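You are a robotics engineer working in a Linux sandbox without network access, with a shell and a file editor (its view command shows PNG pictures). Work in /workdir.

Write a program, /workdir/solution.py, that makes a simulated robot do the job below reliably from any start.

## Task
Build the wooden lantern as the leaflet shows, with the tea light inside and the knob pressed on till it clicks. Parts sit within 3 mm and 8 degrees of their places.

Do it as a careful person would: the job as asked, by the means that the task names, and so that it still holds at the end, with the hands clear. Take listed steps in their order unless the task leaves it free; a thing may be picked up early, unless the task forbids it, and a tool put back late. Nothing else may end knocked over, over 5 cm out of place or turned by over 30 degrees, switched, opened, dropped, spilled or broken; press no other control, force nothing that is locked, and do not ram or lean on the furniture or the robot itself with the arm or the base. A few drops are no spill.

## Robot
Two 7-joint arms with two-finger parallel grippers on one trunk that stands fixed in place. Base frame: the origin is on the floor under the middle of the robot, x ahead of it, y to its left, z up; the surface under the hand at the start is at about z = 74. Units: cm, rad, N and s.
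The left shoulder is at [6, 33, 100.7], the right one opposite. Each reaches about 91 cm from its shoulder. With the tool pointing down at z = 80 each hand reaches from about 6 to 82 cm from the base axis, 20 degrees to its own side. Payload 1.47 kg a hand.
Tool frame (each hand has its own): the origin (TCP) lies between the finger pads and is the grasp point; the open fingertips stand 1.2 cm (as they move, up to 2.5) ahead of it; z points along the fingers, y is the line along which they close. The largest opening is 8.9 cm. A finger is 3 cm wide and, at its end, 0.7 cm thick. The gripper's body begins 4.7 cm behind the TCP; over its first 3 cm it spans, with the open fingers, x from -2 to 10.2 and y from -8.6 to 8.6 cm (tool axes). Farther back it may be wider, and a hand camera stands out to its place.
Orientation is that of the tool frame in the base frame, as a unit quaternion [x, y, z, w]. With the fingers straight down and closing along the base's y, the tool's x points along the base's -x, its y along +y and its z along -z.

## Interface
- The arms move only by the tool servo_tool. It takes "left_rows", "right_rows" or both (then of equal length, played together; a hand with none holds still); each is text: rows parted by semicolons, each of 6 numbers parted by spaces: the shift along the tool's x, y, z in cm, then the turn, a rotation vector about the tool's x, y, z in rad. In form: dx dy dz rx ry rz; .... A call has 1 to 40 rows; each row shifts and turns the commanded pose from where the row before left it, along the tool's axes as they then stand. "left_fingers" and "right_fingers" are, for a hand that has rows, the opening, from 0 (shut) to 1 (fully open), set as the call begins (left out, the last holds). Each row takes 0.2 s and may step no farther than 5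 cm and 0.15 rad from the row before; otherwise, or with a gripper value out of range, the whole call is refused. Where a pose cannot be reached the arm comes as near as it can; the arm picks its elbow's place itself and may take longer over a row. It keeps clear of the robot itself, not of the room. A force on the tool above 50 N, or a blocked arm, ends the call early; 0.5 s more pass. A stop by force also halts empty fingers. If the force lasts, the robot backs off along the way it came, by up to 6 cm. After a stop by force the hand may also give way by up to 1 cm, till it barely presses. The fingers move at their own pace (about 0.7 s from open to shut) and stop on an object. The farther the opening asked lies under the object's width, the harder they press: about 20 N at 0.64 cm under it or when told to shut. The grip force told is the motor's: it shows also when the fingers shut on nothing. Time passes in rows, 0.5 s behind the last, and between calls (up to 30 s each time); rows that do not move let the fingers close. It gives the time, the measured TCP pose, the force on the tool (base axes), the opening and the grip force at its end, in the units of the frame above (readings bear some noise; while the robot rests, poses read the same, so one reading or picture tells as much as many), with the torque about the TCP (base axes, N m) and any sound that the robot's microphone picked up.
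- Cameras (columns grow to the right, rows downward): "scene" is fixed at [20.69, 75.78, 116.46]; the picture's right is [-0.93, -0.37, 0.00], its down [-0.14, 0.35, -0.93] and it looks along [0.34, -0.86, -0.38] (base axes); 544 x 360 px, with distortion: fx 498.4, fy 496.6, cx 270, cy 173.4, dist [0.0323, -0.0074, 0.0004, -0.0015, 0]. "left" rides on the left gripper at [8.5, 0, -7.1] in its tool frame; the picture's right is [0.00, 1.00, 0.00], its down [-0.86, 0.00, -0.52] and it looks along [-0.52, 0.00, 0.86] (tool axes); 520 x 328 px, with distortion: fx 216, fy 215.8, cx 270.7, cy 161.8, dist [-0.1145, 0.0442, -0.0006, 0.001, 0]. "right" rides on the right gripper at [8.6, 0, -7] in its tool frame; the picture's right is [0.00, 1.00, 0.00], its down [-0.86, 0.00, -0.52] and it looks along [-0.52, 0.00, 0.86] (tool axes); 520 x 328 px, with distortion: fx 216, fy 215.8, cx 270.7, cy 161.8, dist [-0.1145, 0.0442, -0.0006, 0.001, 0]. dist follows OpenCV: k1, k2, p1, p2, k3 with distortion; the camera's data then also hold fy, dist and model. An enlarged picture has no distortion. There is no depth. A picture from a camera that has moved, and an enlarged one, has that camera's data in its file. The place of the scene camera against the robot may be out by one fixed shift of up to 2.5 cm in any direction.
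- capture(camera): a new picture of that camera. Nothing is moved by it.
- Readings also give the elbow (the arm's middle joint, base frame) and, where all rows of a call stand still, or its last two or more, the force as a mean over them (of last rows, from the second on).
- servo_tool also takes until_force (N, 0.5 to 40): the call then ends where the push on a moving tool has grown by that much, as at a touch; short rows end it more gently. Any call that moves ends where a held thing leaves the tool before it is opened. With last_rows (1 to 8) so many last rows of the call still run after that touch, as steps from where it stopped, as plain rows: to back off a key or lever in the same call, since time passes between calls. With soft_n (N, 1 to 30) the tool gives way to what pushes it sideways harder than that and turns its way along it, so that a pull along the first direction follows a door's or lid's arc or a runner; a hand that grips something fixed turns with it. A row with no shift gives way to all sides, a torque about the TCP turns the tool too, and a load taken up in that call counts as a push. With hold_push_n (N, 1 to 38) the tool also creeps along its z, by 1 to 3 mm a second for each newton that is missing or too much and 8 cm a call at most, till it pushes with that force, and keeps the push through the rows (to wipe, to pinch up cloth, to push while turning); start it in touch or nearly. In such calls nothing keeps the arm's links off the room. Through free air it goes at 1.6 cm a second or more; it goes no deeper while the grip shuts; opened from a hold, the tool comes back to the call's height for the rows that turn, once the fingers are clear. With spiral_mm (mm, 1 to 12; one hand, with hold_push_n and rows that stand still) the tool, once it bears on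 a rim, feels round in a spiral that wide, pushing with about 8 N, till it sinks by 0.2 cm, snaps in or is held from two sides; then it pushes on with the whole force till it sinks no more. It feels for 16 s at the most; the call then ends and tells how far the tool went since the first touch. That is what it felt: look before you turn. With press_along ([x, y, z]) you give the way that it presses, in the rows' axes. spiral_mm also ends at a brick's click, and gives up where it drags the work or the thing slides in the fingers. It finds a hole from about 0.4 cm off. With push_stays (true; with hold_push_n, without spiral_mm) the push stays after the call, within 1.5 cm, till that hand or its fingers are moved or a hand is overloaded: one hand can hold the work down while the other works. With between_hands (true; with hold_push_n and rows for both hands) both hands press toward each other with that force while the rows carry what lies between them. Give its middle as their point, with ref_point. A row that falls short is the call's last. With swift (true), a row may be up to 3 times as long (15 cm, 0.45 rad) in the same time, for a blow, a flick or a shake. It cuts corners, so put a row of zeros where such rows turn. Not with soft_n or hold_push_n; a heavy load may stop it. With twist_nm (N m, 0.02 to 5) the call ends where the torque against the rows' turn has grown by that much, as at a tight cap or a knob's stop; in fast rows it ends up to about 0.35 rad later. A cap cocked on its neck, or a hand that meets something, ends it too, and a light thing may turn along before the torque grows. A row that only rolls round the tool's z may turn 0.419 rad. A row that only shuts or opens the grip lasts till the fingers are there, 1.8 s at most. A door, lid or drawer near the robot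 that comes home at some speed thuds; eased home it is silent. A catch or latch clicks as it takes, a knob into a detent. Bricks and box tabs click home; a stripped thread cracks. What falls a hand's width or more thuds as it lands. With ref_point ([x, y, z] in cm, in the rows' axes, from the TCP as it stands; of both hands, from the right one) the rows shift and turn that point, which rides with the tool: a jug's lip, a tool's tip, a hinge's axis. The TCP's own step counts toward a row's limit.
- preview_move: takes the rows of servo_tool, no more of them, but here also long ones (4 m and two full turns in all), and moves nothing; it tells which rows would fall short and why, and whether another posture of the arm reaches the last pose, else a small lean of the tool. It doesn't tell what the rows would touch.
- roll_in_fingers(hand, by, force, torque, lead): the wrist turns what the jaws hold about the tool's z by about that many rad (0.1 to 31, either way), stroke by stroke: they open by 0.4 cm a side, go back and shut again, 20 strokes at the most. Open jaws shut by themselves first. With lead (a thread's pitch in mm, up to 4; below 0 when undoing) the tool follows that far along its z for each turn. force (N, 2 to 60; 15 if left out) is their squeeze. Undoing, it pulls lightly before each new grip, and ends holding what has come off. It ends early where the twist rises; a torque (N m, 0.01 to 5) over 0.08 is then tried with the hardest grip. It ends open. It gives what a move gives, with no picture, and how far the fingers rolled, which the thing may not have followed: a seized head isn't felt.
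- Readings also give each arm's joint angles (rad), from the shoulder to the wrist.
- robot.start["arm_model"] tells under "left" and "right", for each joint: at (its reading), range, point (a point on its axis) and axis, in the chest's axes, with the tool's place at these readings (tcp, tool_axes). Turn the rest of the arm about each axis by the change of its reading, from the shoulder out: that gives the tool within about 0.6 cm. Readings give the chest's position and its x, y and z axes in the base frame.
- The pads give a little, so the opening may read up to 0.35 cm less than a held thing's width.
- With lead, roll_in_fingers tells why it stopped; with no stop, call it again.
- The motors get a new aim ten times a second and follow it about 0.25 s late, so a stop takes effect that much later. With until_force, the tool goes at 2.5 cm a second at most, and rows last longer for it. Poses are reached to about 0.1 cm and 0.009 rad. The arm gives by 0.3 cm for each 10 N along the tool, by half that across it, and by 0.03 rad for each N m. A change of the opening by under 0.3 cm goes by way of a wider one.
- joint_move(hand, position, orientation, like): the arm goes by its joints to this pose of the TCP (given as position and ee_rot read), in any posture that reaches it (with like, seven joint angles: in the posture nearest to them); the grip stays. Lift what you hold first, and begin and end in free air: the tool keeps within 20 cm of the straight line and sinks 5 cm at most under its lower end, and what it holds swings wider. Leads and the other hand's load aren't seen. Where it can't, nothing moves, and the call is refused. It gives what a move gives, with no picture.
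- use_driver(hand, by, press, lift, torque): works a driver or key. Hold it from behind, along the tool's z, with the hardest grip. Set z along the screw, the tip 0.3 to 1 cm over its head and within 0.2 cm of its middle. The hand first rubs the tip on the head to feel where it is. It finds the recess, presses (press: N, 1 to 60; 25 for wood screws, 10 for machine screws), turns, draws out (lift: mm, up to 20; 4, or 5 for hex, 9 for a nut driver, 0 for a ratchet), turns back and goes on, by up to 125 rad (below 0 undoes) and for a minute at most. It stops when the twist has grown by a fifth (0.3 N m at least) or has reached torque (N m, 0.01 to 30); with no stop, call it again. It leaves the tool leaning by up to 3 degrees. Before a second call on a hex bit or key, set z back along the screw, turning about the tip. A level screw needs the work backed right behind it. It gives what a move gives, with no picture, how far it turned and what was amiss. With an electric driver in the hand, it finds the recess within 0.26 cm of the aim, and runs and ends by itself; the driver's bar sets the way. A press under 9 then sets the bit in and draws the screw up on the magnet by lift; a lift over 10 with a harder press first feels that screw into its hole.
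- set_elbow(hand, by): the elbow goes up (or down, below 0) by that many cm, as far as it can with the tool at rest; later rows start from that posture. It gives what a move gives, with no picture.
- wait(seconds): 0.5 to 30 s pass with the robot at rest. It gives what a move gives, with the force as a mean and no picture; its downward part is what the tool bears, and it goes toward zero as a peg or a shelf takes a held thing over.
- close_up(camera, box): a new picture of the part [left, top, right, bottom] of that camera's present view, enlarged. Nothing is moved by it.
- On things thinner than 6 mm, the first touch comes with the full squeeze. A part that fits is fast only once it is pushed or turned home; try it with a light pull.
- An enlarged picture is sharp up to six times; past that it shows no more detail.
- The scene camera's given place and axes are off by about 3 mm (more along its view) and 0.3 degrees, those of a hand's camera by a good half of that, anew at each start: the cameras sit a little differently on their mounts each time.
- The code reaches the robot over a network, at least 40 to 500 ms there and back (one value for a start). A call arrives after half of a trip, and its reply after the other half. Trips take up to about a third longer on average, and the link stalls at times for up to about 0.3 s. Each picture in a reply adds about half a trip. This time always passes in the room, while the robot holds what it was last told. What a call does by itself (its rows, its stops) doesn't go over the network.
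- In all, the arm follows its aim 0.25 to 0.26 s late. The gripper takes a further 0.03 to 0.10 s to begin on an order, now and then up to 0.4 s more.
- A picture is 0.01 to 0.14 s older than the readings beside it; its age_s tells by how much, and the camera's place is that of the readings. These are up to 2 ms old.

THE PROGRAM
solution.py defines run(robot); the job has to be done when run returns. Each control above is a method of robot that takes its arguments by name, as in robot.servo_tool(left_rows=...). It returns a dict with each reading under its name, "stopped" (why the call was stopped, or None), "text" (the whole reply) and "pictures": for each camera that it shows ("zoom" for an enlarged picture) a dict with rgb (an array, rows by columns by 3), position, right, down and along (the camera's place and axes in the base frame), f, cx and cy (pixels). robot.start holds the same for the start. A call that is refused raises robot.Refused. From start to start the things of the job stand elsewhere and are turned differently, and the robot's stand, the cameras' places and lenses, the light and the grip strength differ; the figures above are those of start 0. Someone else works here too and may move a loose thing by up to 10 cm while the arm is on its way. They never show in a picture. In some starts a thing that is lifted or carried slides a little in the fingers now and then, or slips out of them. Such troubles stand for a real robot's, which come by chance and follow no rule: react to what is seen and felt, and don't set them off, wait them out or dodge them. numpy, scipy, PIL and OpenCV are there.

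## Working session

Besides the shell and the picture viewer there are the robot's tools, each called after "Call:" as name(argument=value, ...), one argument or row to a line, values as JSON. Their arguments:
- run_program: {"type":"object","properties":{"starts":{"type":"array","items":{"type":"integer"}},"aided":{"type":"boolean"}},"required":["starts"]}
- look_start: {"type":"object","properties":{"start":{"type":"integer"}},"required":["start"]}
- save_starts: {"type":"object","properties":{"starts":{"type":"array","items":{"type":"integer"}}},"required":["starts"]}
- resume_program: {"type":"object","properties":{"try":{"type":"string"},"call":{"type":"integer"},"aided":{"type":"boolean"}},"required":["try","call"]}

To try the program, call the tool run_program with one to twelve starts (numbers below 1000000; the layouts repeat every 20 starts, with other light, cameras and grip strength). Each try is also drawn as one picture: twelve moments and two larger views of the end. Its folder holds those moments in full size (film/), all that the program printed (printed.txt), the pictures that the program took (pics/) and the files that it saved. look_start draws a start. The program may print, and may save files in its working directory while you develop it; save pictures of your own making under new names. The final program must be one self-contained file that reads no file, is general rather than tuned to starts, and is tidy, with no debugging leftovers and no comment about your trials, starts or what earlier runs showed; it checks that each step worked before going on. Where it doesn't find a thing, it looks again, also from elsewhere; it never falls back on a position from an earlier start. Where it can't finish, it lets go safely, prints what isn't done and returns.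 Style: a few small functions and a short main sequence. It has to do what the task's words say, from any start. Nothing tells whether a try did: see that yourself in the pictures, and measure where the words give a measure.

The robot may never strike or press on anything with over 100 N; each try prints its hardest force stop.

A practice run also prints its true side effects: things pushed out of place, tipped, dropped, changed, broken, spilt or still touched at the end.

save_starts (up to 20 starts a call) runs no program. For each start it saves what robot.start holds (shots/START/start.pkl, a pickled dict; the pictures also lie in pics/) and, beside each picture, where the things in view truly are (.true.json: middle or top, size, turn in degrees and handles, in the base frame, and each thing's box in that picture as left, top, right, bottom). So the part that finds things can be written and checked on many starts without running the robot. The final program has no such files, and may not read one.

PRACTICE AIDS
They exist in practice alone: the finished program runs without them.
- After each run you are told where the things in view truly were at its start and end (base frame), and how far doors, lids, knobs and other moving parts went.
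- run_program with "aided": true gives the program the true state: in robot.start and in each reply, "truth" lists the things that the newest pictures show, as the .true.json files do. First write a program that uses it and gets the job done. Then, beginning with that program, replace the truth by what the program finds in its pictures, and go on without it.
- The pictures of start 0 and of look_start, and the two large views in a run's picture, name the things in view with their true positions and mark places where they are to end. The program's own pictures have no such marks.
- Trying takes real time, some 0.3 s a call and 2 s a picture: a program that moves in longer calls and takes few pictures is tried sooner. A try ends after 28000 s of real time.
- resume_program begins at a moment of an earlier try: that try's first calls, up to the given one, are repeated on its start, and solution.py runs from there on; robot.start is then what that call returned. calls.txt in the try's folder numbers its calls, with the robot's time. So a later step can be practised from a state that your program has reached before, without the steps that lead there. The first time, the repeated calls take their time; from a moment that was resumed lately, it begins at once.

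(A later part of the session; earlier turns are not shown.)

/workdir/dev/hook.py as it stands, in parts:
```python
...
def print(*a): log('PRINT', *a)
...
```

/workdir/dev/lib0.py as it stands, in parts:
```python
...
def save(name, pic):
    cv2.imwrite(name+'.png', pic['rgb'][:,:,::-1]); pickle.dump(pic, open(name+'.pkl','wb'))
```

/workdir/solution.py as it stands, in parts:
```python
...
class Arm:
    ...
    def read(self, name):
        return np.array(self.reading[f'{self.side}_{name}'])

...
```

```bash
cd /workdir; cat src/5_plan.py; python3 - <<'E'
import ast,re
s=open('/workdir/solution.py').read()
t=ast.parse(s)
names=set()
for n in ast.walk(t):
    if isinstance(n,(ast.FunctionDef,ast.ClassDef)): names.add(n.name)
for n in t.body:
    if isinstance(n,ast.Assign):
        for x in ast.walk(n.targets[0]):
            if isinstance(x,ast.Name): names.add(x.id)
    if isinstance(n,(ast.Import,ast.ImportFrom)):
        for a in n.names: names.add(a.asname or a.name)
for k in sorted(names):
    if len(re.findall(r'\b'+re.escape(k)+r'\b',s))<2: print('unused',k)
E
grep -nE "truth|open\(|pickle|log\(|start [0-9]|trial" solution.py
```

```text
# ---------------------------------------------------------------- choosing grasps

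# A pinch is a frame in the part, closed along its y; sides shift the pads across it. Turn is the step of the part's
# symmetry, floor the lowest that the fingers may reach on the upright part, entry how deep the part goes into its
# seat, releases are the heights over the seat at which it may be let go, and press is the force that seats it.
Pinch = collections.namedtuple('Pinch', 'frame width cost')
Handling = collections.namedtuple('Handling', 'pinches turn floor entry press sides releases', defaults=[(0,), (0,)])
HANDLING = {
    'tea light': Handling([Pinch(pose((0, 0, 1.35)), 3.8, 0)], 20, 0.95, RECESS, 2),
    'post': Handling([Pinch(pose((0, 0, z)), 1.8, cost) for z, cost in ((8.9, 0), (7.1, 6), (5.2, 12))],
                     90, 0, TENON, 7, (0, -0.8, 0.8)),
    'panel': Handling([Pinch(pose((0, 0, 9.15)), 0.4, 0)]
                      + [Pinch(pose((x, 0, z)), 0.4, 10) for x in (-2.6, 2.6) for z in (1.2, 5.2, 9.15)]
                      + [Pinch(pose((0, 0, z)) @ spin(90), 7.3, cost)
                         for z, cost in ((9.2, 8), (7.4, 9), (5.2, 12), (1.5, 15))],
                      180, 0, POST, 3, (0, -0.8, 0.8), (0, 3, 4.5)),
    'frame': Handling([Pinch(pose((0, y, 0.6)), 3.0, 0) for y in (-4.3, 4.3)]
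                      + [Pinch(pose((0, 4.8, 0.6)) @ spin(90, 0), FRAME, 20)], 90, 0.18, TENON, 7),
    'roof': Handling([Pinch(pose((0, 0, 4.55)), 3.0, 0)]
                     + [Pinch(pose((0, 5.2, 1.4)) @ spin(turn, 0), 1.35, 40) for turn in (90, -90)], 90, 3.8, EAVE, 4),
    'knob': Handling([Pinch(pose((0, 0, 1.4)), 2.48, 0)], 20, 0.25, 1.0, 32),
}
# The attitudes in which a part may be set down. From a slanting one it sinks flat as the fingers leave.
UPRIGHT, LYING, SLANTING = np.eye(4), [spin(90, 1), spin(-90, 1)], spin(45, 0)
RESTS = {'tea light': [UPRIGHT, spin(180, 1)] + LYING, 'knob': [UPRIGHT, spin(180, 1)] + LYING, 'post': LYING,
         'panel': [spin(90, 0), spin(-90, 0)] + [SLANTING @ spin(angle, 1) for angle in range(0, 360, 90)],
         'frame': [UPRIGHT, SLANTING], 'roof': [UPRIGHT, SLANTING]}
SPARE, DEPTH, STEEPEST = 2.0, 1.3, 0.42
REGRIP, SINKING, SHOVING, DEAREST = 25, 90, 230, 600
PADS = np.array(list(itertools.product(np.linspace(-1.8, 1.8, 15), (-1, 1), np.linspace(-4.5, 0, 16))))
SHOVE = Pinch(None, 0, 0)
Target = collections.namedtuple('Target', 'cost pose floor seat')
Plan = collections.namedtuple('Plan', 'cost arm pinch grasp source target')
Choice = collections.namedtuple('Choice', 'cost ways')


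def symmetries(part):
    """Turns after which the part is as before."""
    ends = (0, 180) if part.kind in REVERSIBLE else (0,)
    return [part.tipped(spin(yaw) @ spin(end, 1)) for end in ends for yaw in range(0, 360, HANDLING[part.kind].turn)]


def slants(where):
    return abs(where[2, :3]).max() < 0.9


def backward(tool):
    """The way out from a grasp that keeps the part between the open fingers, for 1 cm of height."""
    way = (0, 0, 1) - tool[2, 1] * tool[:3, 1]
    return way / way[2]


def kept_above(floor, where, grasp, width):
    """The grasp, drawn back as far as the fingers need to stay above the floor with the part at that pose."""
    tool = where @ grasp
    lowest = tool[2] @ (0, 0, fingertip(width), 1) - abs(tool[2, :2]) @ (1.55, width / 2 + 0.75)
    return shifted(grasp, max(floor - lowest, 0) * backward(tool) @ where[:3, :3])


def looseness(pinch, grasp):
    """Cost of a grasp whose pads cover the pinch only with their rim."""
    x, _, z = (pinch.frame[:3, 3] - grasp[:3, 3]) @ grasp[:3, :3]
    outside = max(abs(x) - 1.55, z - fingertip(pinch.width))
    return 25 * max(outside + 0.5, 0) ** 2 + 1000 * (outside > 0.12)


def awkwardness(arm, tool):
    """Cost of a tool pose for its lean, and for the strain on the arm there and on the way out."""
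    lean, posture = np.degrees(np.arccos(min(-tool[2, 2], 1))), arm.posture(tool)
    return (lean / 20 + (lean / 25) ** 2 + 15 * abs(tool[2, 1]) + abs(posture.roll) / 90
            + 1000 * (posture.length > 64.2) + arm.strain(tool) + arm.strain(shifted(tool, 8 * backward(tool))))


def blindness(tool):
    """Cost of a tool pose at a seat for its camera looking over the base rather than down on it."""
    return 40 * max((tool @ CAMERA)[2, 2] + 0.55, 0)


def nearness(tool, opening, corners):
    """How near the corners come to the hand."""
    return distances(apply(inv(tool), corners), gripper(opening)).min()


def crowding(arm, tool, width, obstacles, own):
    """Cost of how near the hand comes to other things, and its palm to the part's own points, on the way to a pose."""
    opening = min(width + SPARE, OPEN)
    points, way = arm.body(tool, opening), backward(tool)
    ahead = (points - tool[:3, 3]) @ tool[:3, 2]
    shut = apply(tool, [(1.55 * x, y * width / 2, fingertip(width)) for x, y in CORNERS])
    between = np.concatenate([apply(tool, PADS * (1, max(width / 2 + gap, 0), 1) + (0, 0, fingertip(width)))
                              for gap in (-0.3, 0.2, 0.45, 0.7)])
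    tips, corners = np.r_[points[ahead > -1], shut], np.concatenate([s.points for s in obstacles])
    body = distances(points[ahead <= -1], obstacles).min()
    gaps = [distances(tips, obstacles).min(), distances(tips + way, obstacles).min(), body, body,
            distances(points + 5 * way, obstacles).min(), nearness(tool, opening, np.r_[corners, corners - 2 * way]),
            distances(apply(inv(tool), np.r_[own, own - 4 * way]), gripper(opening)[6:]).min()]
    cost = np.maximum((0, 0.8, 0.6, 2, 2, 0.35, 0.7) - np.array(gaps), 0) ** 2 @ (3000, 30, 500, 8, 10, 1200, 400)
    straddles = distances(between, [s for s in obstacles if s.colour not in ('', 'wood')]).min() < -0.05
    return cost + 500 * straddles + 300 * (headroom(points + 4 * way, obstacles, 0) > 0)


def cheapest(options, complete, limit):
    """The option that costs least once it is completed, or None. Completing never lowers an option's cost."""
    best = None
    for option in sorted(options, key=lambda option: option.cost):
        if option.cost < limit and (option := complete(option, limit)) and option.cost < limit:
            best, limit = option, option.cost
    return best


class Planner:
    """Weighs the ways to bring one part to its seat, as things stand."""

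    def __init__(self, bench, part, seat):
        self.bench, self.part, self.handling = bench, part, HANDLING[part.kind]
        self.obstacles, self.skin, self.known = bench.around(part), skin(part.shape, 1.0), {}
        self.seats = []
        for yaw, short in itertools.product(range(0, 360, self.handling.turn), self.handling.releases):
            where = raised(bench.lantern.pose @ seat @ spin(yaw), short)
            self.seats.append(Target(3 * short, where, where[2, 3] + self.handling.floor, seat @ spin(yaw)))

    def risk(self, way, where):
        """Cost of crowding, and of having failed before, with the part at that pose."""
        tool = where @ way.grasp
        key = (way.arm, way.pinch.width, tool.round(2).tobytes())
            failed = [T for arm, T in self.part.failures if arm is way.arm]
            apart = [norm(screw(inv(T) @ tool) / (3, 3, 3, 0.4, 0.4, 0.4)) for T in failed]
            self.known[key] = (crowding(way.arm, tool, way.pinch.width, self.obstacles, apply(where, self.skin))
                               + 80 * np.exp(-np.square(apart)).sum())

    def at_source(self, way, limit):
        return way._replace(cost=way.cost + self.risk(way, way.source))

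    def holds(self, where, pinches, sides):
        """For each grasp, the ways to take the part with it from where it lies."""
        floor = max(self.part.points(where)[:, 2].min(), TABLE)
        sources = [where @ T for T in symmetries(self.part)]
        for arm, pinch, lean, side in itertools.product(self.bench.arms, pinches, np.arange(-180, 180, 7.5), sides):
            plain = pinch.frame @ pointing_down((0, 0, 0), 0, lean) @ pose((side, 0, DEPTH - fingertip(pinch.width)))
            grasps = [(T, kept_above(floor, T, plain, pinch.width)) for T in sources if (T @ plain)[2, 2] < -STEEPEST]
            cost = pinch.cost + 8 * abs(side) + 3 * (arm is not self.bench.arm)
            ways = [Plan(cost + awkwardness(arm, T @ grasp), arm, pinch, grasp, T, None)
                    for T, grasp in grasps if looseness(pinch, grasp) < 100]
            if ways:
                yield Choice(min(way.cost for way in ways), ways)

    def easiest(self, where, targets, pinches, sides=(0,), onward=lambda target: 0):
        """The plan that costs least, all told, to bring the part from that pose to one of the targets."""
        def at_target(way, limit):
            tool = way.target.pose @ way.grasp
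            cost = way.cost + awkwardness(way.arm, tool) + blindness(tool) * (way.target.seat is not None)
            cost += self.risk(way, way.target.pose) if cost < limit else 0
            return way._replace(cost=cost + (onward(way.target) if cost < limit else 0))

        def complete(choice, limit):
            ends = [t for t in targets if (t.pose @ choice.ways[0].grasp)[2, 2] < -STEEPEST]
            way = ends and cheapest(choice.ways, self.at_source, limit - min(t.cost for t in ends))
            grasps = [(t, kept_above(t.floor, t.pose, way.grasp, way.pinch.width)) for t in ends if way]
            return cheapest([way._replace(cost=way.cost + t.cost + looseness(way.pinch, grasp), grasp=grasp, target=t)
                             for t, grasp in grasps], at_target, limit)

        return cheapest(self.holds(where, pinches, sides), complete, DEAREST)

    def direct(self, where, pinches, sides=(0,)):
        """The easiest plan straight to the seat. A round part goes in better once it has been stood upright."""
        tilt = np.degrees(np.arccos(np.clip(where[2, 2], -1, 1))) * (self.part.kind in ROUND)
        return self.easiest(where, [t._replace(cost=t.cost + tilt) for t in self.seats], pinches, sides)

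    def free_places(self):
        """Places on the board with room around them, some way apart."""
        things = self.obstacles + [square('', [(5.8, 0), (5.8, 18)]).moved(self.bench.lantern.pose)]
        spots = apply(self.bench.board, list(itertools.product(range(-10, 11, 2), range(-31, 32, 2), [0])))
        low, high = (np.min([s.distance(spots + (0, 0, z)) for s in things if s.high[2] > spots[0, 2] + z], axis=0)
                     for z in (0.5, 5))
        room, places = 2 * np.minimum(low, 8) + np.minimum(high, 14), []
        while len(places) < 7 and room.max() > 0:
            places.append(pose(spots[room.argmax()]))
            room[norm(spots - spots[room.argmax()], axis=1) < 9] = 0
        return places

    def rests(self):
        """Targets on the board from which the part could be taken anew."""
        kind, targets = self.part.kind, []
        for place, yaw, attitude in itertools.product(self.free_places(), range(0, 360, 45), RESTS[kind]):
            turn, gap = spin(yaw) @ attitude, 0.7 if kind in ('panel', 'knob') else 0.15
            where = place @ pose((*-self.part.middle(turn)[:2], gap - self.part.points(turn)[:, 2].min())) @ turn
            if distances(apply(raised(where, 0.7 - gap), self.skin), self.obstacles).min() > 0.6:
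                floor = place[2, 3] + 0.1 + self.handling.floor * (attitude is UPRIGHT)
                targets.append(Target(REGRIP * (1 + self.part.moves) + SINKING * slants(turn), where, floor, None))
        return targets

    def detour(self):
        """The easiest plan to set the part down, counting what is then left to do."""
        outlook = {}

        def onward(rest):
            if slants(rest.pose):
                return 0
            where = raised(rest.pose, self.bench.board[2, 3] - self.part.points(rest.pose)[:, 2].min())
            key = np.r_[self.part.middle(where), where[:3, 2]].round(1).tobytes()
            if key not in outlook:
                outlook[key] = self.direct(where, [pinch for pinch in self.handling.pinches if pinch.cost < 9])
            return outlook[key].cost if outlook[key] else SHOVING - 50

        return self.easiest(self.part.pose, self.rests(), self.handling.pinches, self.handling.sides, onward)

    def refuge(self, way):
        """The pose in which the part is best set down on the board, held as it is."""
        ends = [t._replace(cost=t.cost + awkwardness(way.arm, t.pose @ way.grasp))
                for t in self.rests() if (t.pose @ way.grasp)[2, 2] < -STEEPEST]
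        best = cheapest(ends, lambda t, limit: t._replace(cost=t.cost + self.risk(way, t.pose)), DEAREST)
        return best.pose if best else way.source

    def ways_out(self):
        """Shifts along the bench that take the part into nothing, the most promising first."""
        points, ends = apply(self.part.pose, self.skin), []
        things = [s for s in self.obstacles if s.high[2] > points[:, 2].min() + 0.4]
        for yaw, length in itertools.product(range(0, 360, 15), (5, 10)):
            shift = (self.bench.board @ spin(yaw))[:3, 0] * length
            gaps = [distances(points + share * shift, things).min() for share in np.linspace(0, 1, 7)]
            beyond = np.maximum(abs(apply(inv(self.bench.board), self.part.middle() + shift)[:2]) - (11, 32), 0).sum()
            if min(gaps) > min(gaps[0], 0) - 0.3:
                ends.append(Target(length + 2 * beyond - 3 * gaps[-1], shifted(self.part.pose, shift), 0, None))
        return sorted(ends, key=lambda end: end.cost)[:10]

    def pushers(self, end):
        """Ways to set the fingers down behind the part so that they take it along to that end."""
        where, shift = self.part.pose, (end.pose - self.part.pose)[:3, 3]
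        points, ahead = apply(where, self.skin) - self.part.middle(), shift / norm(shift)
        for aside, yaw, lean in itertools.product((0, -1.5, 1.5), range(0, 360, 90), (0, 20, -20)):
            spot = self.part.middle() + ahead * ((points @ ahead).min() - 2.6) + aside * np.cross(ahead, (0, 0, 1))
            tool = pointing_down((*spot[:2], TABLE), np.degrees(np.arctan2(ahead[1], ahead[0])) + yaw, lean)
            tool = shifted(tool, -fingertip(SPARE) * tool[:3, 2])
            sweep = np.array([apply(tool, hand_skin(SPARE)) + share * shift for share in np.linspace(0, 1, 6)])
            height = headroom(sweep.reshape(-1, 3), self.obstacles, 0.05)
            if distances(sweep[0] + (0, 0, height + 0.1) + 2 * ahead, self.part.solids()).min() < 0:
                tool = raised(tool, height)
                for arm in self.bench.arms:
                    cost = end.cost + 4 * abs(aside) + awkwardness(arm, tool) + awkwardness(arm, shifted(tool, shift))
                    yield Plan(SHOVING + cost, arm, SHOVE, inv(where) @ tool, where, end)

    def shove(self):
        """The easiest plan to push the part to where it can be gripped."""
        def at_both_ends(way, limit):
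            return way._replace(cost=way.cost + self.risk(way, way.source) + self.risk(way, way.target.pose))

        def gripped(way, limit):
            ways = [w for choice in self.holds(way.target.pose, self.handling.pinches, (0,)) for w in choice.ways]
            grip = cheapest(ways, self.at_source, SHOVING)
            return way._replace(cost=way.cost + (grip.cost if grip else SHOVING) / 2)

        pushes = [cheapest(self.pushers(end), at_both_ends, DEAREST) for end in self.ways_out()]
        return cheapest(filter(None, pushes), gripped, DEAREST)

    def plan(self, budget):
        """The easiest thing to do next."""
        best = self.direct(self.part.pose, self.handling.pinches, self.handling.sides)
        for other, least in ((self.detour, REGRIP + 30), (self.shove, SHOVING)):
            if least < min(budget, best.cost if best else budget):
                best = min(filter(None, (best, other())), key=lambda way: way.cost, default=None)
        if not best or best.cost > budget:
            raise Stuck(f'the {self.part.kind} is hard to take where it lies')
        return best
282:            off = np.hypot(np.log(r / g) - red, np.log(b / g) - blue) / spread
```

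Call:
run_program(
  starts=[128,129,130,131,132,133,134,135,136,137],
  aided=false,
)

```text
start 128: the program ran to its end; ended at 789 s after 436 calls; force stops 0; side effects: none; picture: runs/040_start128/film.png
truly, at the start (base frame, cm): battery tea light middle [65.8, -16.7, 76.8], turned 56.0 degrees; lantern post middle [47.5, 13.0, 81.3], turned -90.0 degrees; lantern post middle [52.5, 13.0, 81.3], turned -90.0 degrees; lantern post middle [57.5, 13.0, 81.3], turned -90.0 degrees; lantern post middle [62.5, 13.0, 81.3], turned -90.0 degrees; lantern panel middle [49.0, 1.0, 80.1], turned -90.0 degrees; lantern panel middle [53.0, 1.0, 80.1], turned -90.0 degrees; lantern panel middle [57.0, 1.0, 80.1], turned -90.0 degrees; lantern panel middle [61.0, 1.0, 80.1], turned -90.0 degrees; lantern frame middle [38.0, -19.1, 75.5], turned -85.0 degrees; lantern roof middle [52.9, -51.4, 78.0], turned 158.0 degrees; lantern knob middle [77.6, -51.0, 75.3], turned 36.0 degrees; lantern base middle [55.0, -16.5, 75.8], turned -90.0 degrees; lantern project board middle [51.0, -16.5, 75.1], turned -90.0 degrees
truly, at the end (base frame, cm): battery tea light middle [54.7, -16.4, 78.0], turned 54.0 degrees; lantern post middle [59.0, -20.6, 81.9], turned -90.0 degrees; lantern post middle [58.9, -12.2, 81.9], turned -90.0 degrees; lantern post middle [50.6, -20.7, 81.9], turned -177.0 degrees; lantern post middle [50.5, -12.2, 81.9], turned -91.0 degrees; lantern panel middle [58.9, -16.4, 81.9], turned -89.0 degrees; lantern panel middle [54.8, -20.6, 81.9], turned -180.0 degrees; lantern panel middle [54.8, -12.2, 81.9], turned -180.0 degrees; lantern panel middle [50.5, -16.4, 81.9], turned -90.0 degrees; lantern frame middle [54.7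, -16.4, 87.8], turned -180.0 degrees; lantern roof middle [54.7, -16.5, 90.7], turned -180.0 degrees; lantern knob middle [54.7, -16.5, 94.1], turned 62.0 degrees
The lantern is built.

start 129: the program ran to its end; ended at 801 s after 439 calls; force stops 0; side effects: none; picture: runs/040_start129/film.png
truly, at the start (base frame, cm): battery tea light middle [28.1, -27.4, 76.8], turned 131.0 degrees; lantern post middle [37.5, 13.0, 81.3], turned -90.0 degrees; lantern post middle [42.5, 13.0, 81.3], turned -90.0 degrees; lantern post middle [47.5, 13.0, 81.3], turned -90.0 degrees; lantern post middle [52.5, 13.0, 81.3], turned -90.0 degrees; lantern panel middle [39.0, 1.0, 80.1], turned -90.0 degrees; lantern panel middle [43.0, 1.0, 80.1], turned -90.0 degrees; lantern panel middle [47.0, 1.0, 80.1], turned -90.0 degrees; lantern panel middle [51.0, 1.0, 80.1], turned -90.0 degrees; lantern frame middle [48.5, -32.5, 75.5], turned -86.0 degrees; lantern roof middle [29.1, -18.1, 78.0], turned -2.0 degrees; lantern knob middle [38.5, -51.3, 76.2], turned 2.0 degrees; lantern leaflet middle [71.6, -28.3, 87.3], turned -80.0 degrees; lantern project board middle [41.0, -16.5, 75.1], turned -90.0 degrees; lantern base middle [45.0, -16.5, 75.8], turned -90.0 degrees
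truly, at the end (base frame, cm): battery tea light middle [45.0, -16.4, 78.0], turned 170.0 degrees; lantern post middle [49.3, -20.4, 81.9], turned -179.0 degrees; lantern post middle [40.9, -20.6, 81.9], turned -90.0 degrees; lantern post middle [49.2, -12.0, 81.9], turned -179.0 degrees; lantern post middle [40.8, -12.2, 81.9], turned -87.0 degrees; lantern panel middle [45.2, -20.5, 81.9], turned -179.0 degrees; lantern panel middle [49.2, -16.2, 81.9], turned -90.0 degrees; lantern panel middle [40.9, -16.4, 81.9], turned -89.0 degrees; lantern panel middle [45.0, -12.1, 81.9], turned -179.0 degrees; lantern frame middle [45.1, -16.3, 87.8], turned -89.0 degrees; lantern roof middle [45.1, -16.2, 90.7], turned -89.0 degrees; lantern knob middle [45.1, -16.2, 94.1], turned 57.0 degrees; lantern base middle [45.1, -16.3, 75.8], turned -89.0 degrees; lantern project board middle [41.0, -16.5, 75.1], turned -90.0 degrees
The lantern is built.

start 130: the program ran to its end; ended at 929 s after 436 calls; force stops 0; side effects: none; picture: runs/040_start130/film.png
truly, at the start (base frame, cm): battery tea light middle [49.9, -9.1, 76.8], turned 12.0 degrees; lantern post middle [57.5, 33.0, 81.3], turned -90.0 degrees; lantern post middle [62.5, 33.0, 81.3], turned -90.0 degrees; lantern post middle [67.5, 33.0, 81.3], turned -90.0 degrees; lantern post middle [72.5, 33.0, 81.3], turned -90.0 degrees; lantern panel middle [59.0, 21.0, 80.1], turned -90.0 degrees; lantern panel middle [63.0, 21.0, 80.1], turned -90.0 degrees; lantern panel middle [67.0, 21.0, 80.1], turned -90.0 degrees; lantern panel middle [71.0, 21.0, 80.1], turned -90.0 degrees; lantern frame middle [68.5, -12.5, 75.5], turned -86.0 degrees; lantern roof middle [53.3, -30.2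, 78.0], turned -53.0 degrees; lantern knob middle [75.7, 0.5, 76.2], turned -128.0 degrees; lantern project board middle [61.0, 3.5, 75.1], turned -90.0 degrees; lantern base middle [65.0, 3.5, 75.8], turned -90.0 degrees
truly, at the end (base frame, cm): battery tea light middle [65.1, 3.3, 78.0], turned 28.0 degrees; lantern post middle [69.3, -1.0, 81.9], turned -91.0 degrees; lantern post middle [69.3, 7.5, 81.9], turned -90.0 degrees; lantern post middle [60.9, -0.9, 81.9], turned -91.0 degrees; lantern post middle [60.9, 7.5, 81.9], turned -88.0 degrees; lantern panel middle [69.3, 3.2, 81.9], turned 90.0 degrees; lantern panel middle [65.0, -0.9, 81.9], turned 0.0 degrees; lantern panel middle [65.2, 7.4, 81.9], turned -1.0 degrees; lantern panel middle [60.9, 3.3, 81.9], turned -90.0 degrees; lantern frame middle [65.0, 3.3, 87.8], turned 180.0 degrees; lantern roof middle [65.0, 3.3, 90.7], turned -90.0 degrees; lantern knob middle [65.0, 3.3, 94.1], turned -114.0 degrees
The lantern is built.

start 131: the program ran to its end; ended at 913 s after 457 calls; force stops 0; side effects: none; picture: runs/040_start131/film.png
truly, at the start (base frame, cm): battery tea light middle [55.2, -33.3, 76.8], turned -108.0 degrees; lantern post middle [52.5, 13.0, 81.3], turned -90.0 degrees; lantern post middle [57.5, 13.0, 81.3], turned -90.0 degrees; lantern post middle [62.5, 13.0, 81.3], turned -90.0 degrees; lantern post middle [67.5, 13.0, 81.3], turned -90.0 degrees; lantern panel middle [54.0, 1.0, 80.1], turned -90.0 degrees; lantern panel middle [58.0, 1.0, 80.1], turned -90.0 degrees; lantern panel middle [62.0, 1.0, 80.1], turned -90.0 degrees; lantern panel middle [66.0, 1.0, 80.1], turned -90.0 degrees; lantern frame middle [44.9, -4.4,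 75.5], turned 100.0 degrees; lantern roof middle [66.1, -29.2, 78.0], turned -91.0 degrees; lantern knob middle [47.4, -46.9, 76.2], turned -101.0 degrees; lantern base middle [60.0, -16.5, 75.8], turned -90.0 degrees; lantern project board middle [56.0, -16.5, 75.1], turned -90.0 degrees; lantern leaflet middle [89.5, -21.7, 87.3], turned -107.0 degrees
truly, at the end (base frame, cm): lantern post middle [64.2, -20.7, 81.9], turned -90.0 degrees; lantern post middle [64.2, -12.3, 81.9], turned -90.0 degrees; lantern post middle [55.8, -20.7, 81.9], turned -178.0 degrees; lantern post middle [55.8, -12.3, 81.9], turned -91.0 degrees; lantern panel middle [64.2, -16.5, 81.9], turned -90.0 degrees; lantern panel middle [60.0, -20.7, 81.9], turned 180.0 degrees; lantern panel middle [60.0, -12.3, 81.9], turned 180.0 degrees; lantern panel middle [55.7, -16.5, 81.9], turned -90.0 degrees; lantern frame middle [60.0, -16.5, 87.8], turned 90.0 degrees; lantern roof middle [59.9, -16.5, 90.7], turned 0.0 degrees; lantern knob middle [59.9, -16.5, 94.1], turned -86.0 degrees
Trying again: the tea light is not where it was
The lantern is built.

start 132: the program ran to its end; ended at 800 s after 452 calls; force stops 0; side effects: none; picture: runs/040_start132/film.png
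truly, at the start (base frame, cm): battery tea light middle [51.2, -10.9, 76.8], turned 100.0 degrees; lantern post middle [52.5, 28.0, 81.3], turned -90.0 degrees; lantern post middle [57.5, 28.0, 81.3], turned -90.0 degrees; lantern post middle [62.5, 28.0, 81.3], turned -90.0 degrees; lantern post middle [67.5, 28.0, 81.3], turned -90.0 degrees; lantern panel middle [54.0, 16.0, 80.1], turned -90.0 degrees; lantern panel middle [58.0, 16.0, 80.1], turned -90.0 degrees; lantern panel middle [62.0, 16.0, 80.1], turned -90.0 degrees; lantern panel middle [66.0, 16.0, 80.1], turned -90.0 degrees; lantern frame middle [66.8, -15.8, 75.5], turned -91.0 degrees; lantern roof middle [63.0, -44.7, 77.1], turned 112.0 degrees; lantern knob middle [58.1, -13.2, 76.2], turned 163.0 degrees; lantern project board middle [56.0, -1.5, 75.1], turned -90.0 degrees; lantern base middle [60.0, -1.5, 75.8], turned -90.0 degrees
truly, at the end (base frame, cm): battery tea light middle [59.9, -1.5, 78.0], turned 103.0 degrees; lantern post middle [64.0, -5.9, 81.9], turned -91.0 degrees; lantern post middle [64.2, 2.5, 81.9], turned -91.0 degrees; lantern post middle [55.7, -5.7, 82.0], turned -93.0 degrees; lantern post middle [55.8, 2.7, 81.9], turned -91.0 degrees; lantern panel middle [64.1, -1.7, 81.9], turned -91.0 degrees; lantern panel middle [59.9, -5.8, 81.9], turned -1.0 degrees; lantern panel middle [60.0, 2.6, 81.9], turned -1.0 degrees; lantern panel middle [55.8, -1.6, 81.9], turned -91.0 degrees; lantern frame middle [60.0, -1.6, 87.8], turned -91.0 degrees; lantern roof middle [60.0, -1.7, 90.7], turned 89.0 degrees; lantern knob middle [60.0, -1.7, 94.1], turned -149.0 degrees
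The lantern is built.

start 133: the program ran to its end; ended at 788 s after 462 calls; force stops 0; side effects: none; picture: runs/040_start133/film.png
truly, at the start (base frame, cm): battery tea light middle [36.1, -12.2, 76.8], turned -112.0 degrees; lantern post middle [42.5, 23.0, 81.3], turned -90.0 degrees; lantern post middle [47.5, 23.0, 81.3], turned -90.0 degrees; lantern post middle [52.5, 23.0, 81.3], turned -90.0 degrees; lantern post middle [57.5, 23.0, 81.3], turned -90.0 degrees; lantern panel middle [44.0, 11.0, 80.1], turned -90.0 degrees; lantern panel middle [48.0, 11.0, 80.1], turned -90.0 degrees; lantern panel middle [52.0, 11.0, 80.1], turned -90.0 degrees; lantern panel middle [56.0, 11.0, 80.1], turned -90.0 degrees; lantern frame middle [55.4, -20.8, 75.5], turned 74.0 degrees; lantern roof middle [47.4, -39.2, 78.0], turned 53.0 degrees; lantern knob middle [32.9, -23.2, 76.2], turned 53.0 degrees; lantern project board middle [46.0, -6.5, 75.1], turned -90.0 degrees; lantern base middle [50.0, -6.5, 75.8], turned -90.0 degrees; lantern leaflet middle [77.0, 0.5, 87.3], turned -85.0 degrees; blue sock middle [69.9, 39.6, 74.4], its own corners (two of the hem, then the upper outer ends) [[55.8, 43.3, 74.5], [69.1, 33.0, 74.5], [85.1, 40.2, 74.6], [82.4, 45.3, 74.7]], the middle of its top edge [67.1, 40.0, 74.1], 100% lying open
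truly, at the end (base frame, cm): battery tea light middle [50.1, -6.6, 78.0], turned -100.0 degrees; lantern post middle [54.4, -10.8, 81.9], turned -89.0 degrees; lantern post middle [54.3, -2.3, 81.9], turned -89.0 degrees; lantern post middle [46.0, -10.8, 81.9], turned -180.0 degrees; lantern post middle [45.9, -2.4, 81.9], turned -89.0 degrees; lantern panel middle [54.4, -6.6, 81.9], turned -90.0 degrees; lantern panel middle [50.2, -10.8, 81.9], turned 1.0 degrees; lantern panel middle [50.1, -2.4, 81.9], turned 0.0 degrees; lantern panel middle [46.0, -6.6, 81.9], turned -89.0 degrees; lantern frame middle [50.1, -6.6, 87.8], turned 91.0 degrees; lantern roof middle [50.0, -6.6, 90.7], turned 90.0 degrees; lantern knob middle [50.0, -6.6, 94.1], turned 45.0 degrees
The lantern is built.

start 134: the program ran to its end; ended at 1234 s after 577 calls; force stops 0; side effects: none; picture: runs/040_start134/film.png
truly, at the start (base frame, cm): battery tea light middle [32.0, -4.1, 76.8], turned -139.0 degrees; lantern post middle [42.5, 18.0, 81.3], turned -90.0 degrees; lantern post middle [47.5, 18.0, 81.3], turned -90.0 degrees; lantern post middle [52.5, 18.0, 81.3], turned -90.0 degrees; lantern post middle [57.5, 18.0, 81.3], turned -90.0 degrees; lantern panel middle [44.0, 6.0, 80.1], turned -90.0 degrees; lantern panel middle [48.0, 6.0, 80.1], turned -90.0 degrees; lantern panel middle [52.0, 6.0, 80.1], turned -90.0 degrees; lantern panel middle [56.0, 6.0, 80.1], turned -90.0 degrees; lantern frame middle [53.5, -27.5, 75.5], turned -86.0 degrees; lantern roof middle [37.0, -25.3, 78.0], turned 18.0 degrees; lantern knob middle [66.1, -37.6, 75.3], turned 13.0 degrees; lantern base middle [50.0, -11.5, 75.8], turned -90.0 degrees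; lantern project board middle [46.0, -11.5, 75.1], turned -90.0 degrees; lantern leaflet middle [77.2, -21.6, 87.3], turned -88.0 degrees; blue sock middle [69.9, 34.6, 74.4], its own corners (two of the hem, then the upper outer ends) [[55.8, 38.3, 74.5], [69.1, 28.0, 74.5], [85.1, 35.2, 74.6], [82.4, 40.3, 74.7]], the middle of its top edge [67.1, 35.0, 74.1], 100% lying open
truly, at the end (base frame, cm): battery tea light middle [49.8, -11.4, 78.0], turned -170.0 degrees; lantern post middle [54.1, -15.5, 81.9], turned -180.0 degrees; lantern post middle [54.1, -7.1, 81.9], turned -89.0 degrees; lantern post middle [45.7, -15.6, 82.0], turned -180.0 degrees; lantern post middle [45.7, -7.1, 81.9], turned -180.0 degrees; lantern panel middle [54.1, -11.3, 81.9], turned -90.0 degrees; lantern panel middle [50.0, -15.5, 81.9], turned -180.0 degrees; lantern panel middle [49.9, -7.2, 81.9], turned 0.0 degrees; lantern panel middle [45.7, -11.3, 81.9], turned -90.0 degrees; lantern frame middle [49.9, -11.3, 87.8], turned -90.0 degrees; lantern roof middle [49.8, -11.3, 90.7], turned 0.0 degrees; lantern knob middle [49.8, -11.3, 94.1], turned 17.0 degrees
Putting off: the knob is hard to take where it lies
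Trying again: the hand met something on its way to the knob
Putting off: the knob is hard to take where it lies
Trying again: the knob is not where it was
The lantern is built.

start 135: the program ran to its end; ended at 1193 s after 598 calls; force stops 0; side effects: none; picture: runs/040_start135/film.png
truly, at the start (base frame, cm): battery tea light middle [52.6, 0.5, 76.8], turned -3.0 degrees; lantern post middle [57.5, 28.0, 81.3], turned -90.0 degrees; lantern post middle [62.5, 28.0, 81.3], turned -90.0 degrees; lantern post middle [67.5, 28.0, 81.3], turned -90.0 degrees; lantern post middle [72.5, 28.0, 81.3], turned -90.0 degrees; lantern panel middle [59.0, 16.0, 80.1], turned -90.0 degrees; lantern panel middle [63.0, 16.0, 80.1], turned -90.0 degrees; lantern panel middle [67.0, 16.0, 80.1], turned -90.0 degrees; lantern panel middle [71.0, 16.0, 80.1], turned -90.0 degrees; lantern frame middle [68.5, -17.5, 75.5], turned -86.0 degrees; lantern roof middle [51.0, -27.0, 78.0], turned 55.0 degrees; lantern knob middle [73.9, -41.4, 75.3], turned -12.0 degrees; lantern base middle [65.0, -1.5, 75.8], turned -90.0 degrees; lantern project board middle [61.0, -1.5, 75.1], turned -90.0 degrees
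truly, at the end (base frame, cm): battery tea light middle [64.8, -1.6, 78.0], turned -28.0 degrees; lantern post middle [69.1, -5.7, 81.9], turned -90.0 degrees; lantern post middle [69.1, 2.7, 81.9], turned -90.0 degrees; lantern post middle [60.7, -5.7, 81.9], turned -90.0 degrees; lantern post middle [60.7, 2.7, 81.9], turned -89.0 degrees; lantern panel middle [69.1, -1.6, 81.9], turned 89.0 degrees; lantern panel middle [65.0, -5.7, 81.9], turned -180.0 degrees; lantern panel middle [65.0, 2.7, 81.9], turned 0.0 degrees; lantern panel middle [60.8, -1.6, 81.9], turned -90.0 degrees; lantern frame middle [64.9, -1.5, 87.8], turned 0.0 degrees; lantern roof middle [65.0, -1.4, 90.7], turned 90.0 degrees; lantern knob middle [65.0, -1.4, 94.1], turned -153.0 degrees
Trying again: the post slipped out of the fingers
Trying again: the frame slipped out of the fingers
Putting off: the knob is hard to take where it lies
Trying again: the knob is not where it was
The lantern is built.

start 136: the program ran to its end; ended at 799 s after 391 calls; force stops 0; side effects: none; picture: runs/040_start136/film.png
truly, at the start (base frame, cm): battery tea light middle [62.3, 0.4, 76.5], turned -104.0 degrees; lantern post middle [42.5, 28.0, 81.3], turned -90.0 degrees; lantern post middle [47.5, 28.0, 81.3], turned -90.0 degrees; lantern post middle [52.5, 28.0, 81.3], turned -90.0 degrees; lantern post middle [57.5, 28.0, 81.3], turned -90.0 degrees; lantern panel middle [44.0, 16.0, 80.1], turned -90.0 degrees; lantern panel middle [48.0, 16.0, 80.1], turned -90.0 degrees; lantern panel middle [52.0, 16.0, 80.1], turned -90.0 degrees; lantern panel middle [56.0, 16.0, 80.1], turned -90.0 degrees; lantern frame middle [56.7, -20.1, 75.5], turned 10.0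 degrees; lantern roof middle [38.6, -35.2, 78.0], turned 91.0 degrees; lantern knob middle [50.5, -31.2, 76.2], turned 46.0 degrees; lantern base middle [50.0, -1.5, 75.8], turned -90.0 degrees; lantern project board middle [46.0, -1.5, 75.1], turned -90.0 degrees
truly, at the end (base frame, cm): battery tea light middle [50.1, -1.5, 78.0], turned 134.0 degrees; lantern post middle [54.3, -5.8, 81.9], turned -91.0 degrees; lantern post middle [54.4, 2.6, 81.9], turned -90.0 degrees; lantern post middle [45.9, -5.7, 81.9], turned -90.0 degrees; lantern post middle [46.0, 2.7, 81.9], turned -90.0 degrees; lantern panel middle [54.3, -1.5, 81.9], turned -90.0 degrees; lantern panel middle [50.2, -5.8, 81.9], turned -1.0 degrees; lantern panel middle [50.2, 2.7, 81.9], turned -1.0 degrees; lantern panel middle [45.9, -1.4, 81.9], turned -91.0 degrees; lantern frame middle [50.2, -1.5, 87.8], turned -1.0 degrees; lantern roof middle [50.2, -1.4, 90.7], turned 89.0 degrees; lantern knob middle [50.2, -1.4, 94.1], turned 71.0 degrees
The lantern is built.

start 137: the program ran to its end; ended at 1043 s after 486 calls; force stops 0; side effects: none; picture: runs/040_start137/film.png
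truly, at the start (base frame, cm): battery tea light middle [50.3, 10.1, 76.8], turned -6.0 degrees; lantern post middle [57.5, 23.0, 81.3], turned -90.0 degrees; lantern post middle [62.5, 23.0, 81.3], turned -90.0 degrees; lantern post middle [67.5, 23.0, 81.3], turned -90.0 degrees; lantern post middle [72.5, 23.0, 81.3], turned -90.0 degrees; lantern panel middle [59.0, 11.0, 80.1], turned -90.0 degrees; lantern panel middle [63.0, 11.0, 80.1], turned -90.0 degrees; lantern panel middle [67.0, 11.0, 80.1], turned -90.0 degrees; lantern panel middle [71.0, 11.0, 80.1], turned -90.0 degrees; lantern frame middle [68.5, -22.5, 75.5], turned -86.0 degrees; lantern roof middle [57.3, -37.7, 78.0], turned -50.0 degrees; lantern knob middle [74.6, -2.0, 76.2], turned 107.0 degrees; lantern project board middle [61.0, -6.5, 75.1], turned -90.0 degrees; lantern base middle [65.0, -6.5, 75.8], turned -90.0 degrees
truly, at the end (base frame, cm): battery tea light middle [64.6, -6.6, 78.0], turned 20.0 degrees; lantern post middle [68.8, -10.8, 81.9], turned -91.0 degrees; lantern post middle [68.9, -2.4, 81.9], turned -91.0 degrees; lantern post middle [60.4, -10.7, 81.9], turned 179.0 degrees; lantern post middle [60.5, -2.3, 81.9], turned -90.0 degrees; lantern panel middle [68.9, -6.7, 81.9], turned -91.0 degrees; lantern panel middle [64.5, -10.8, 81.9], turned -1.0 degrees; lantern panel middle [64.7, -2.4, 81.9], turned -1.0 degrees; lantern panel middle [60.5, -6.4, 81.9], turned -91.0 degrees; lantern frame middle [64.6, -6.6, 87.8], turned -91.0 degrees; lantern roof middle [64.6, -6.5, 90.7], turned 0.0 degrees; lantern knob middle [64.6, -6.5, 94.1], turned 119.0 degrees
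Trying again: the post slipped out of the fingers
The lantern is built.
```

```bash
cd /workdir; cat src/[1-9]_*.py | cmp - solution.py && echo "solution.py = clean build"; ls runs | tail -12; ls runs/040_start131 runs/040_start131/film; for s in 128 129 130 131 132 133 134 135 136 137; do echo "== $s"; cat runs/040_start$s/printed.txt | cut -c1-200; done; tail -5 runs/040_start131/calls.txt | cut -c1-200
```

```text
solution.py = clean build
038_start81
039_start81
040_start128
040_start129
040_start130
040_start131
040_start132
040_start133
040_start134
040_start135
040_start136
040_start137
runs/040_start131:
calls.txt
film
film.png
pics
printed.txt
solution.py

runs/040_start131/film:
00_0s.png
01_53s.png
02_78s.png
03_124s.png
04_159s.png
05_233s.png
06_296s.png
07_410s.png
08_509s.png
09_696s.png
10_813s.png
11_913s.png
== 128
The lantern is built.
== 129
The lantern is built.
== 130
The lantern is built.
== 131
Trying again: the tea light is not where it was
The lantern is built.
== 132
The lantern is built.
== 133
The lantern is built.
== 134
Putting off: the knob is hard to take where it lies
Trying again: the hand met something on its way to the knob
Putting off: the knob is hard to take where it lies
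Trying again: the knob is not where it was
The lantern is built.
== 135
Trying again: the post slipped out of the fingers
Trying again: the frame slipped out of the fingers
Putting off: the knob is hard to take where it lies
Trying again: the knob is not where it was
The lantern is built.
== 136
The lantern is built.
== 137
Trying again: the post slipped out of the fingers
The lantern is built.
453 902.4 s servo_tool
454 902.6 s close_up
455 906.2 s servo_tool
456 906.4 s close_up
457 913.4 s joint_move
```

View /workdir/runs/040_start131/film.png

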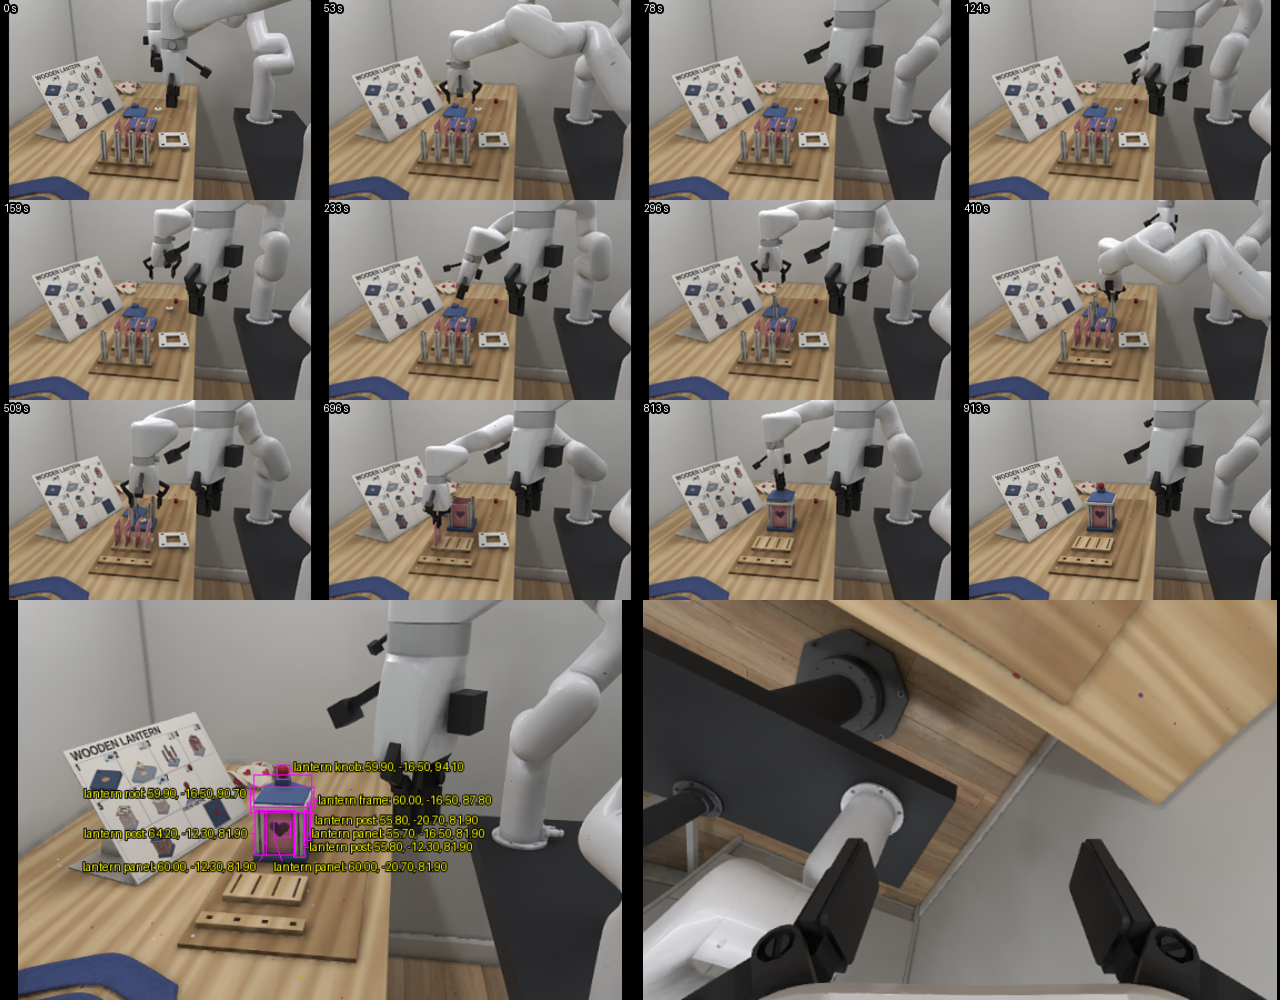

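```bash
cd /workdir; ls runs/040_start131/pics | grep png | wc -l; ls runs/040_start131/pics | grep png | tail -32 | tr '\n' ' '; python3 - <<'E'
import glob
from PIL import Image, ImageDraw
fs=sorted(glob.glob('/workdir/runs/040_start131/pics/*.png'))
fs=fs[-24:]
W,H=320,202
im=Image.new('RGB',(W*4,H*6))
for i,f in enumerate(fs):
    a=Image.open(f).convert('RGB').resize((W,H)); ImageDraw.Draw(a).text((3,3),f.split('/')[-1],fill=(255,255,0)); im.paste(a,(W*(i%4),H*(i//4)))
im.save('/workdir/v/last131.png')
im=Image.new('RGB',(544*3,360*4))
for i,s in enumerate(range(128,138)):
    f=sorted(glob.glob(f'/workdir/runs/040_start{s}/film/*.png'))[-1]
    a=Image.open(f).convert('RGB').resize((544,360)); ImageDraw.Draw(a).text((3,3),str(s),fill=(255,255,0)); im.paste(a,(544*(i%3),360*(i//3)))
im.save('/workdir/v/ends040.png')
E
```

```text
105
347_zoom.png 349_zoom.png 352_zoom.png 355_zoom.png 358_zoom.png 365_zoom.png 376_zoom.png 378_zoom.png 381_zoom.png 383_zoom.png 386_zoom.png 394_zoom.png 405_zoom.png 407_zoom.png 411_zoom.png 413_zoom.png 416_zoom.png 423_zoom.png 436_zoom.png 438_zoom.png 441_zoom.png 444_zoom.png 447_zoom.png 456_zoom.png 469_zoom.png 471_zoom.png 474_zoom.png 476_zoom.png 481_zoom.png 491_zoom.png 504_zoom.png 507_zoom.png 
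```

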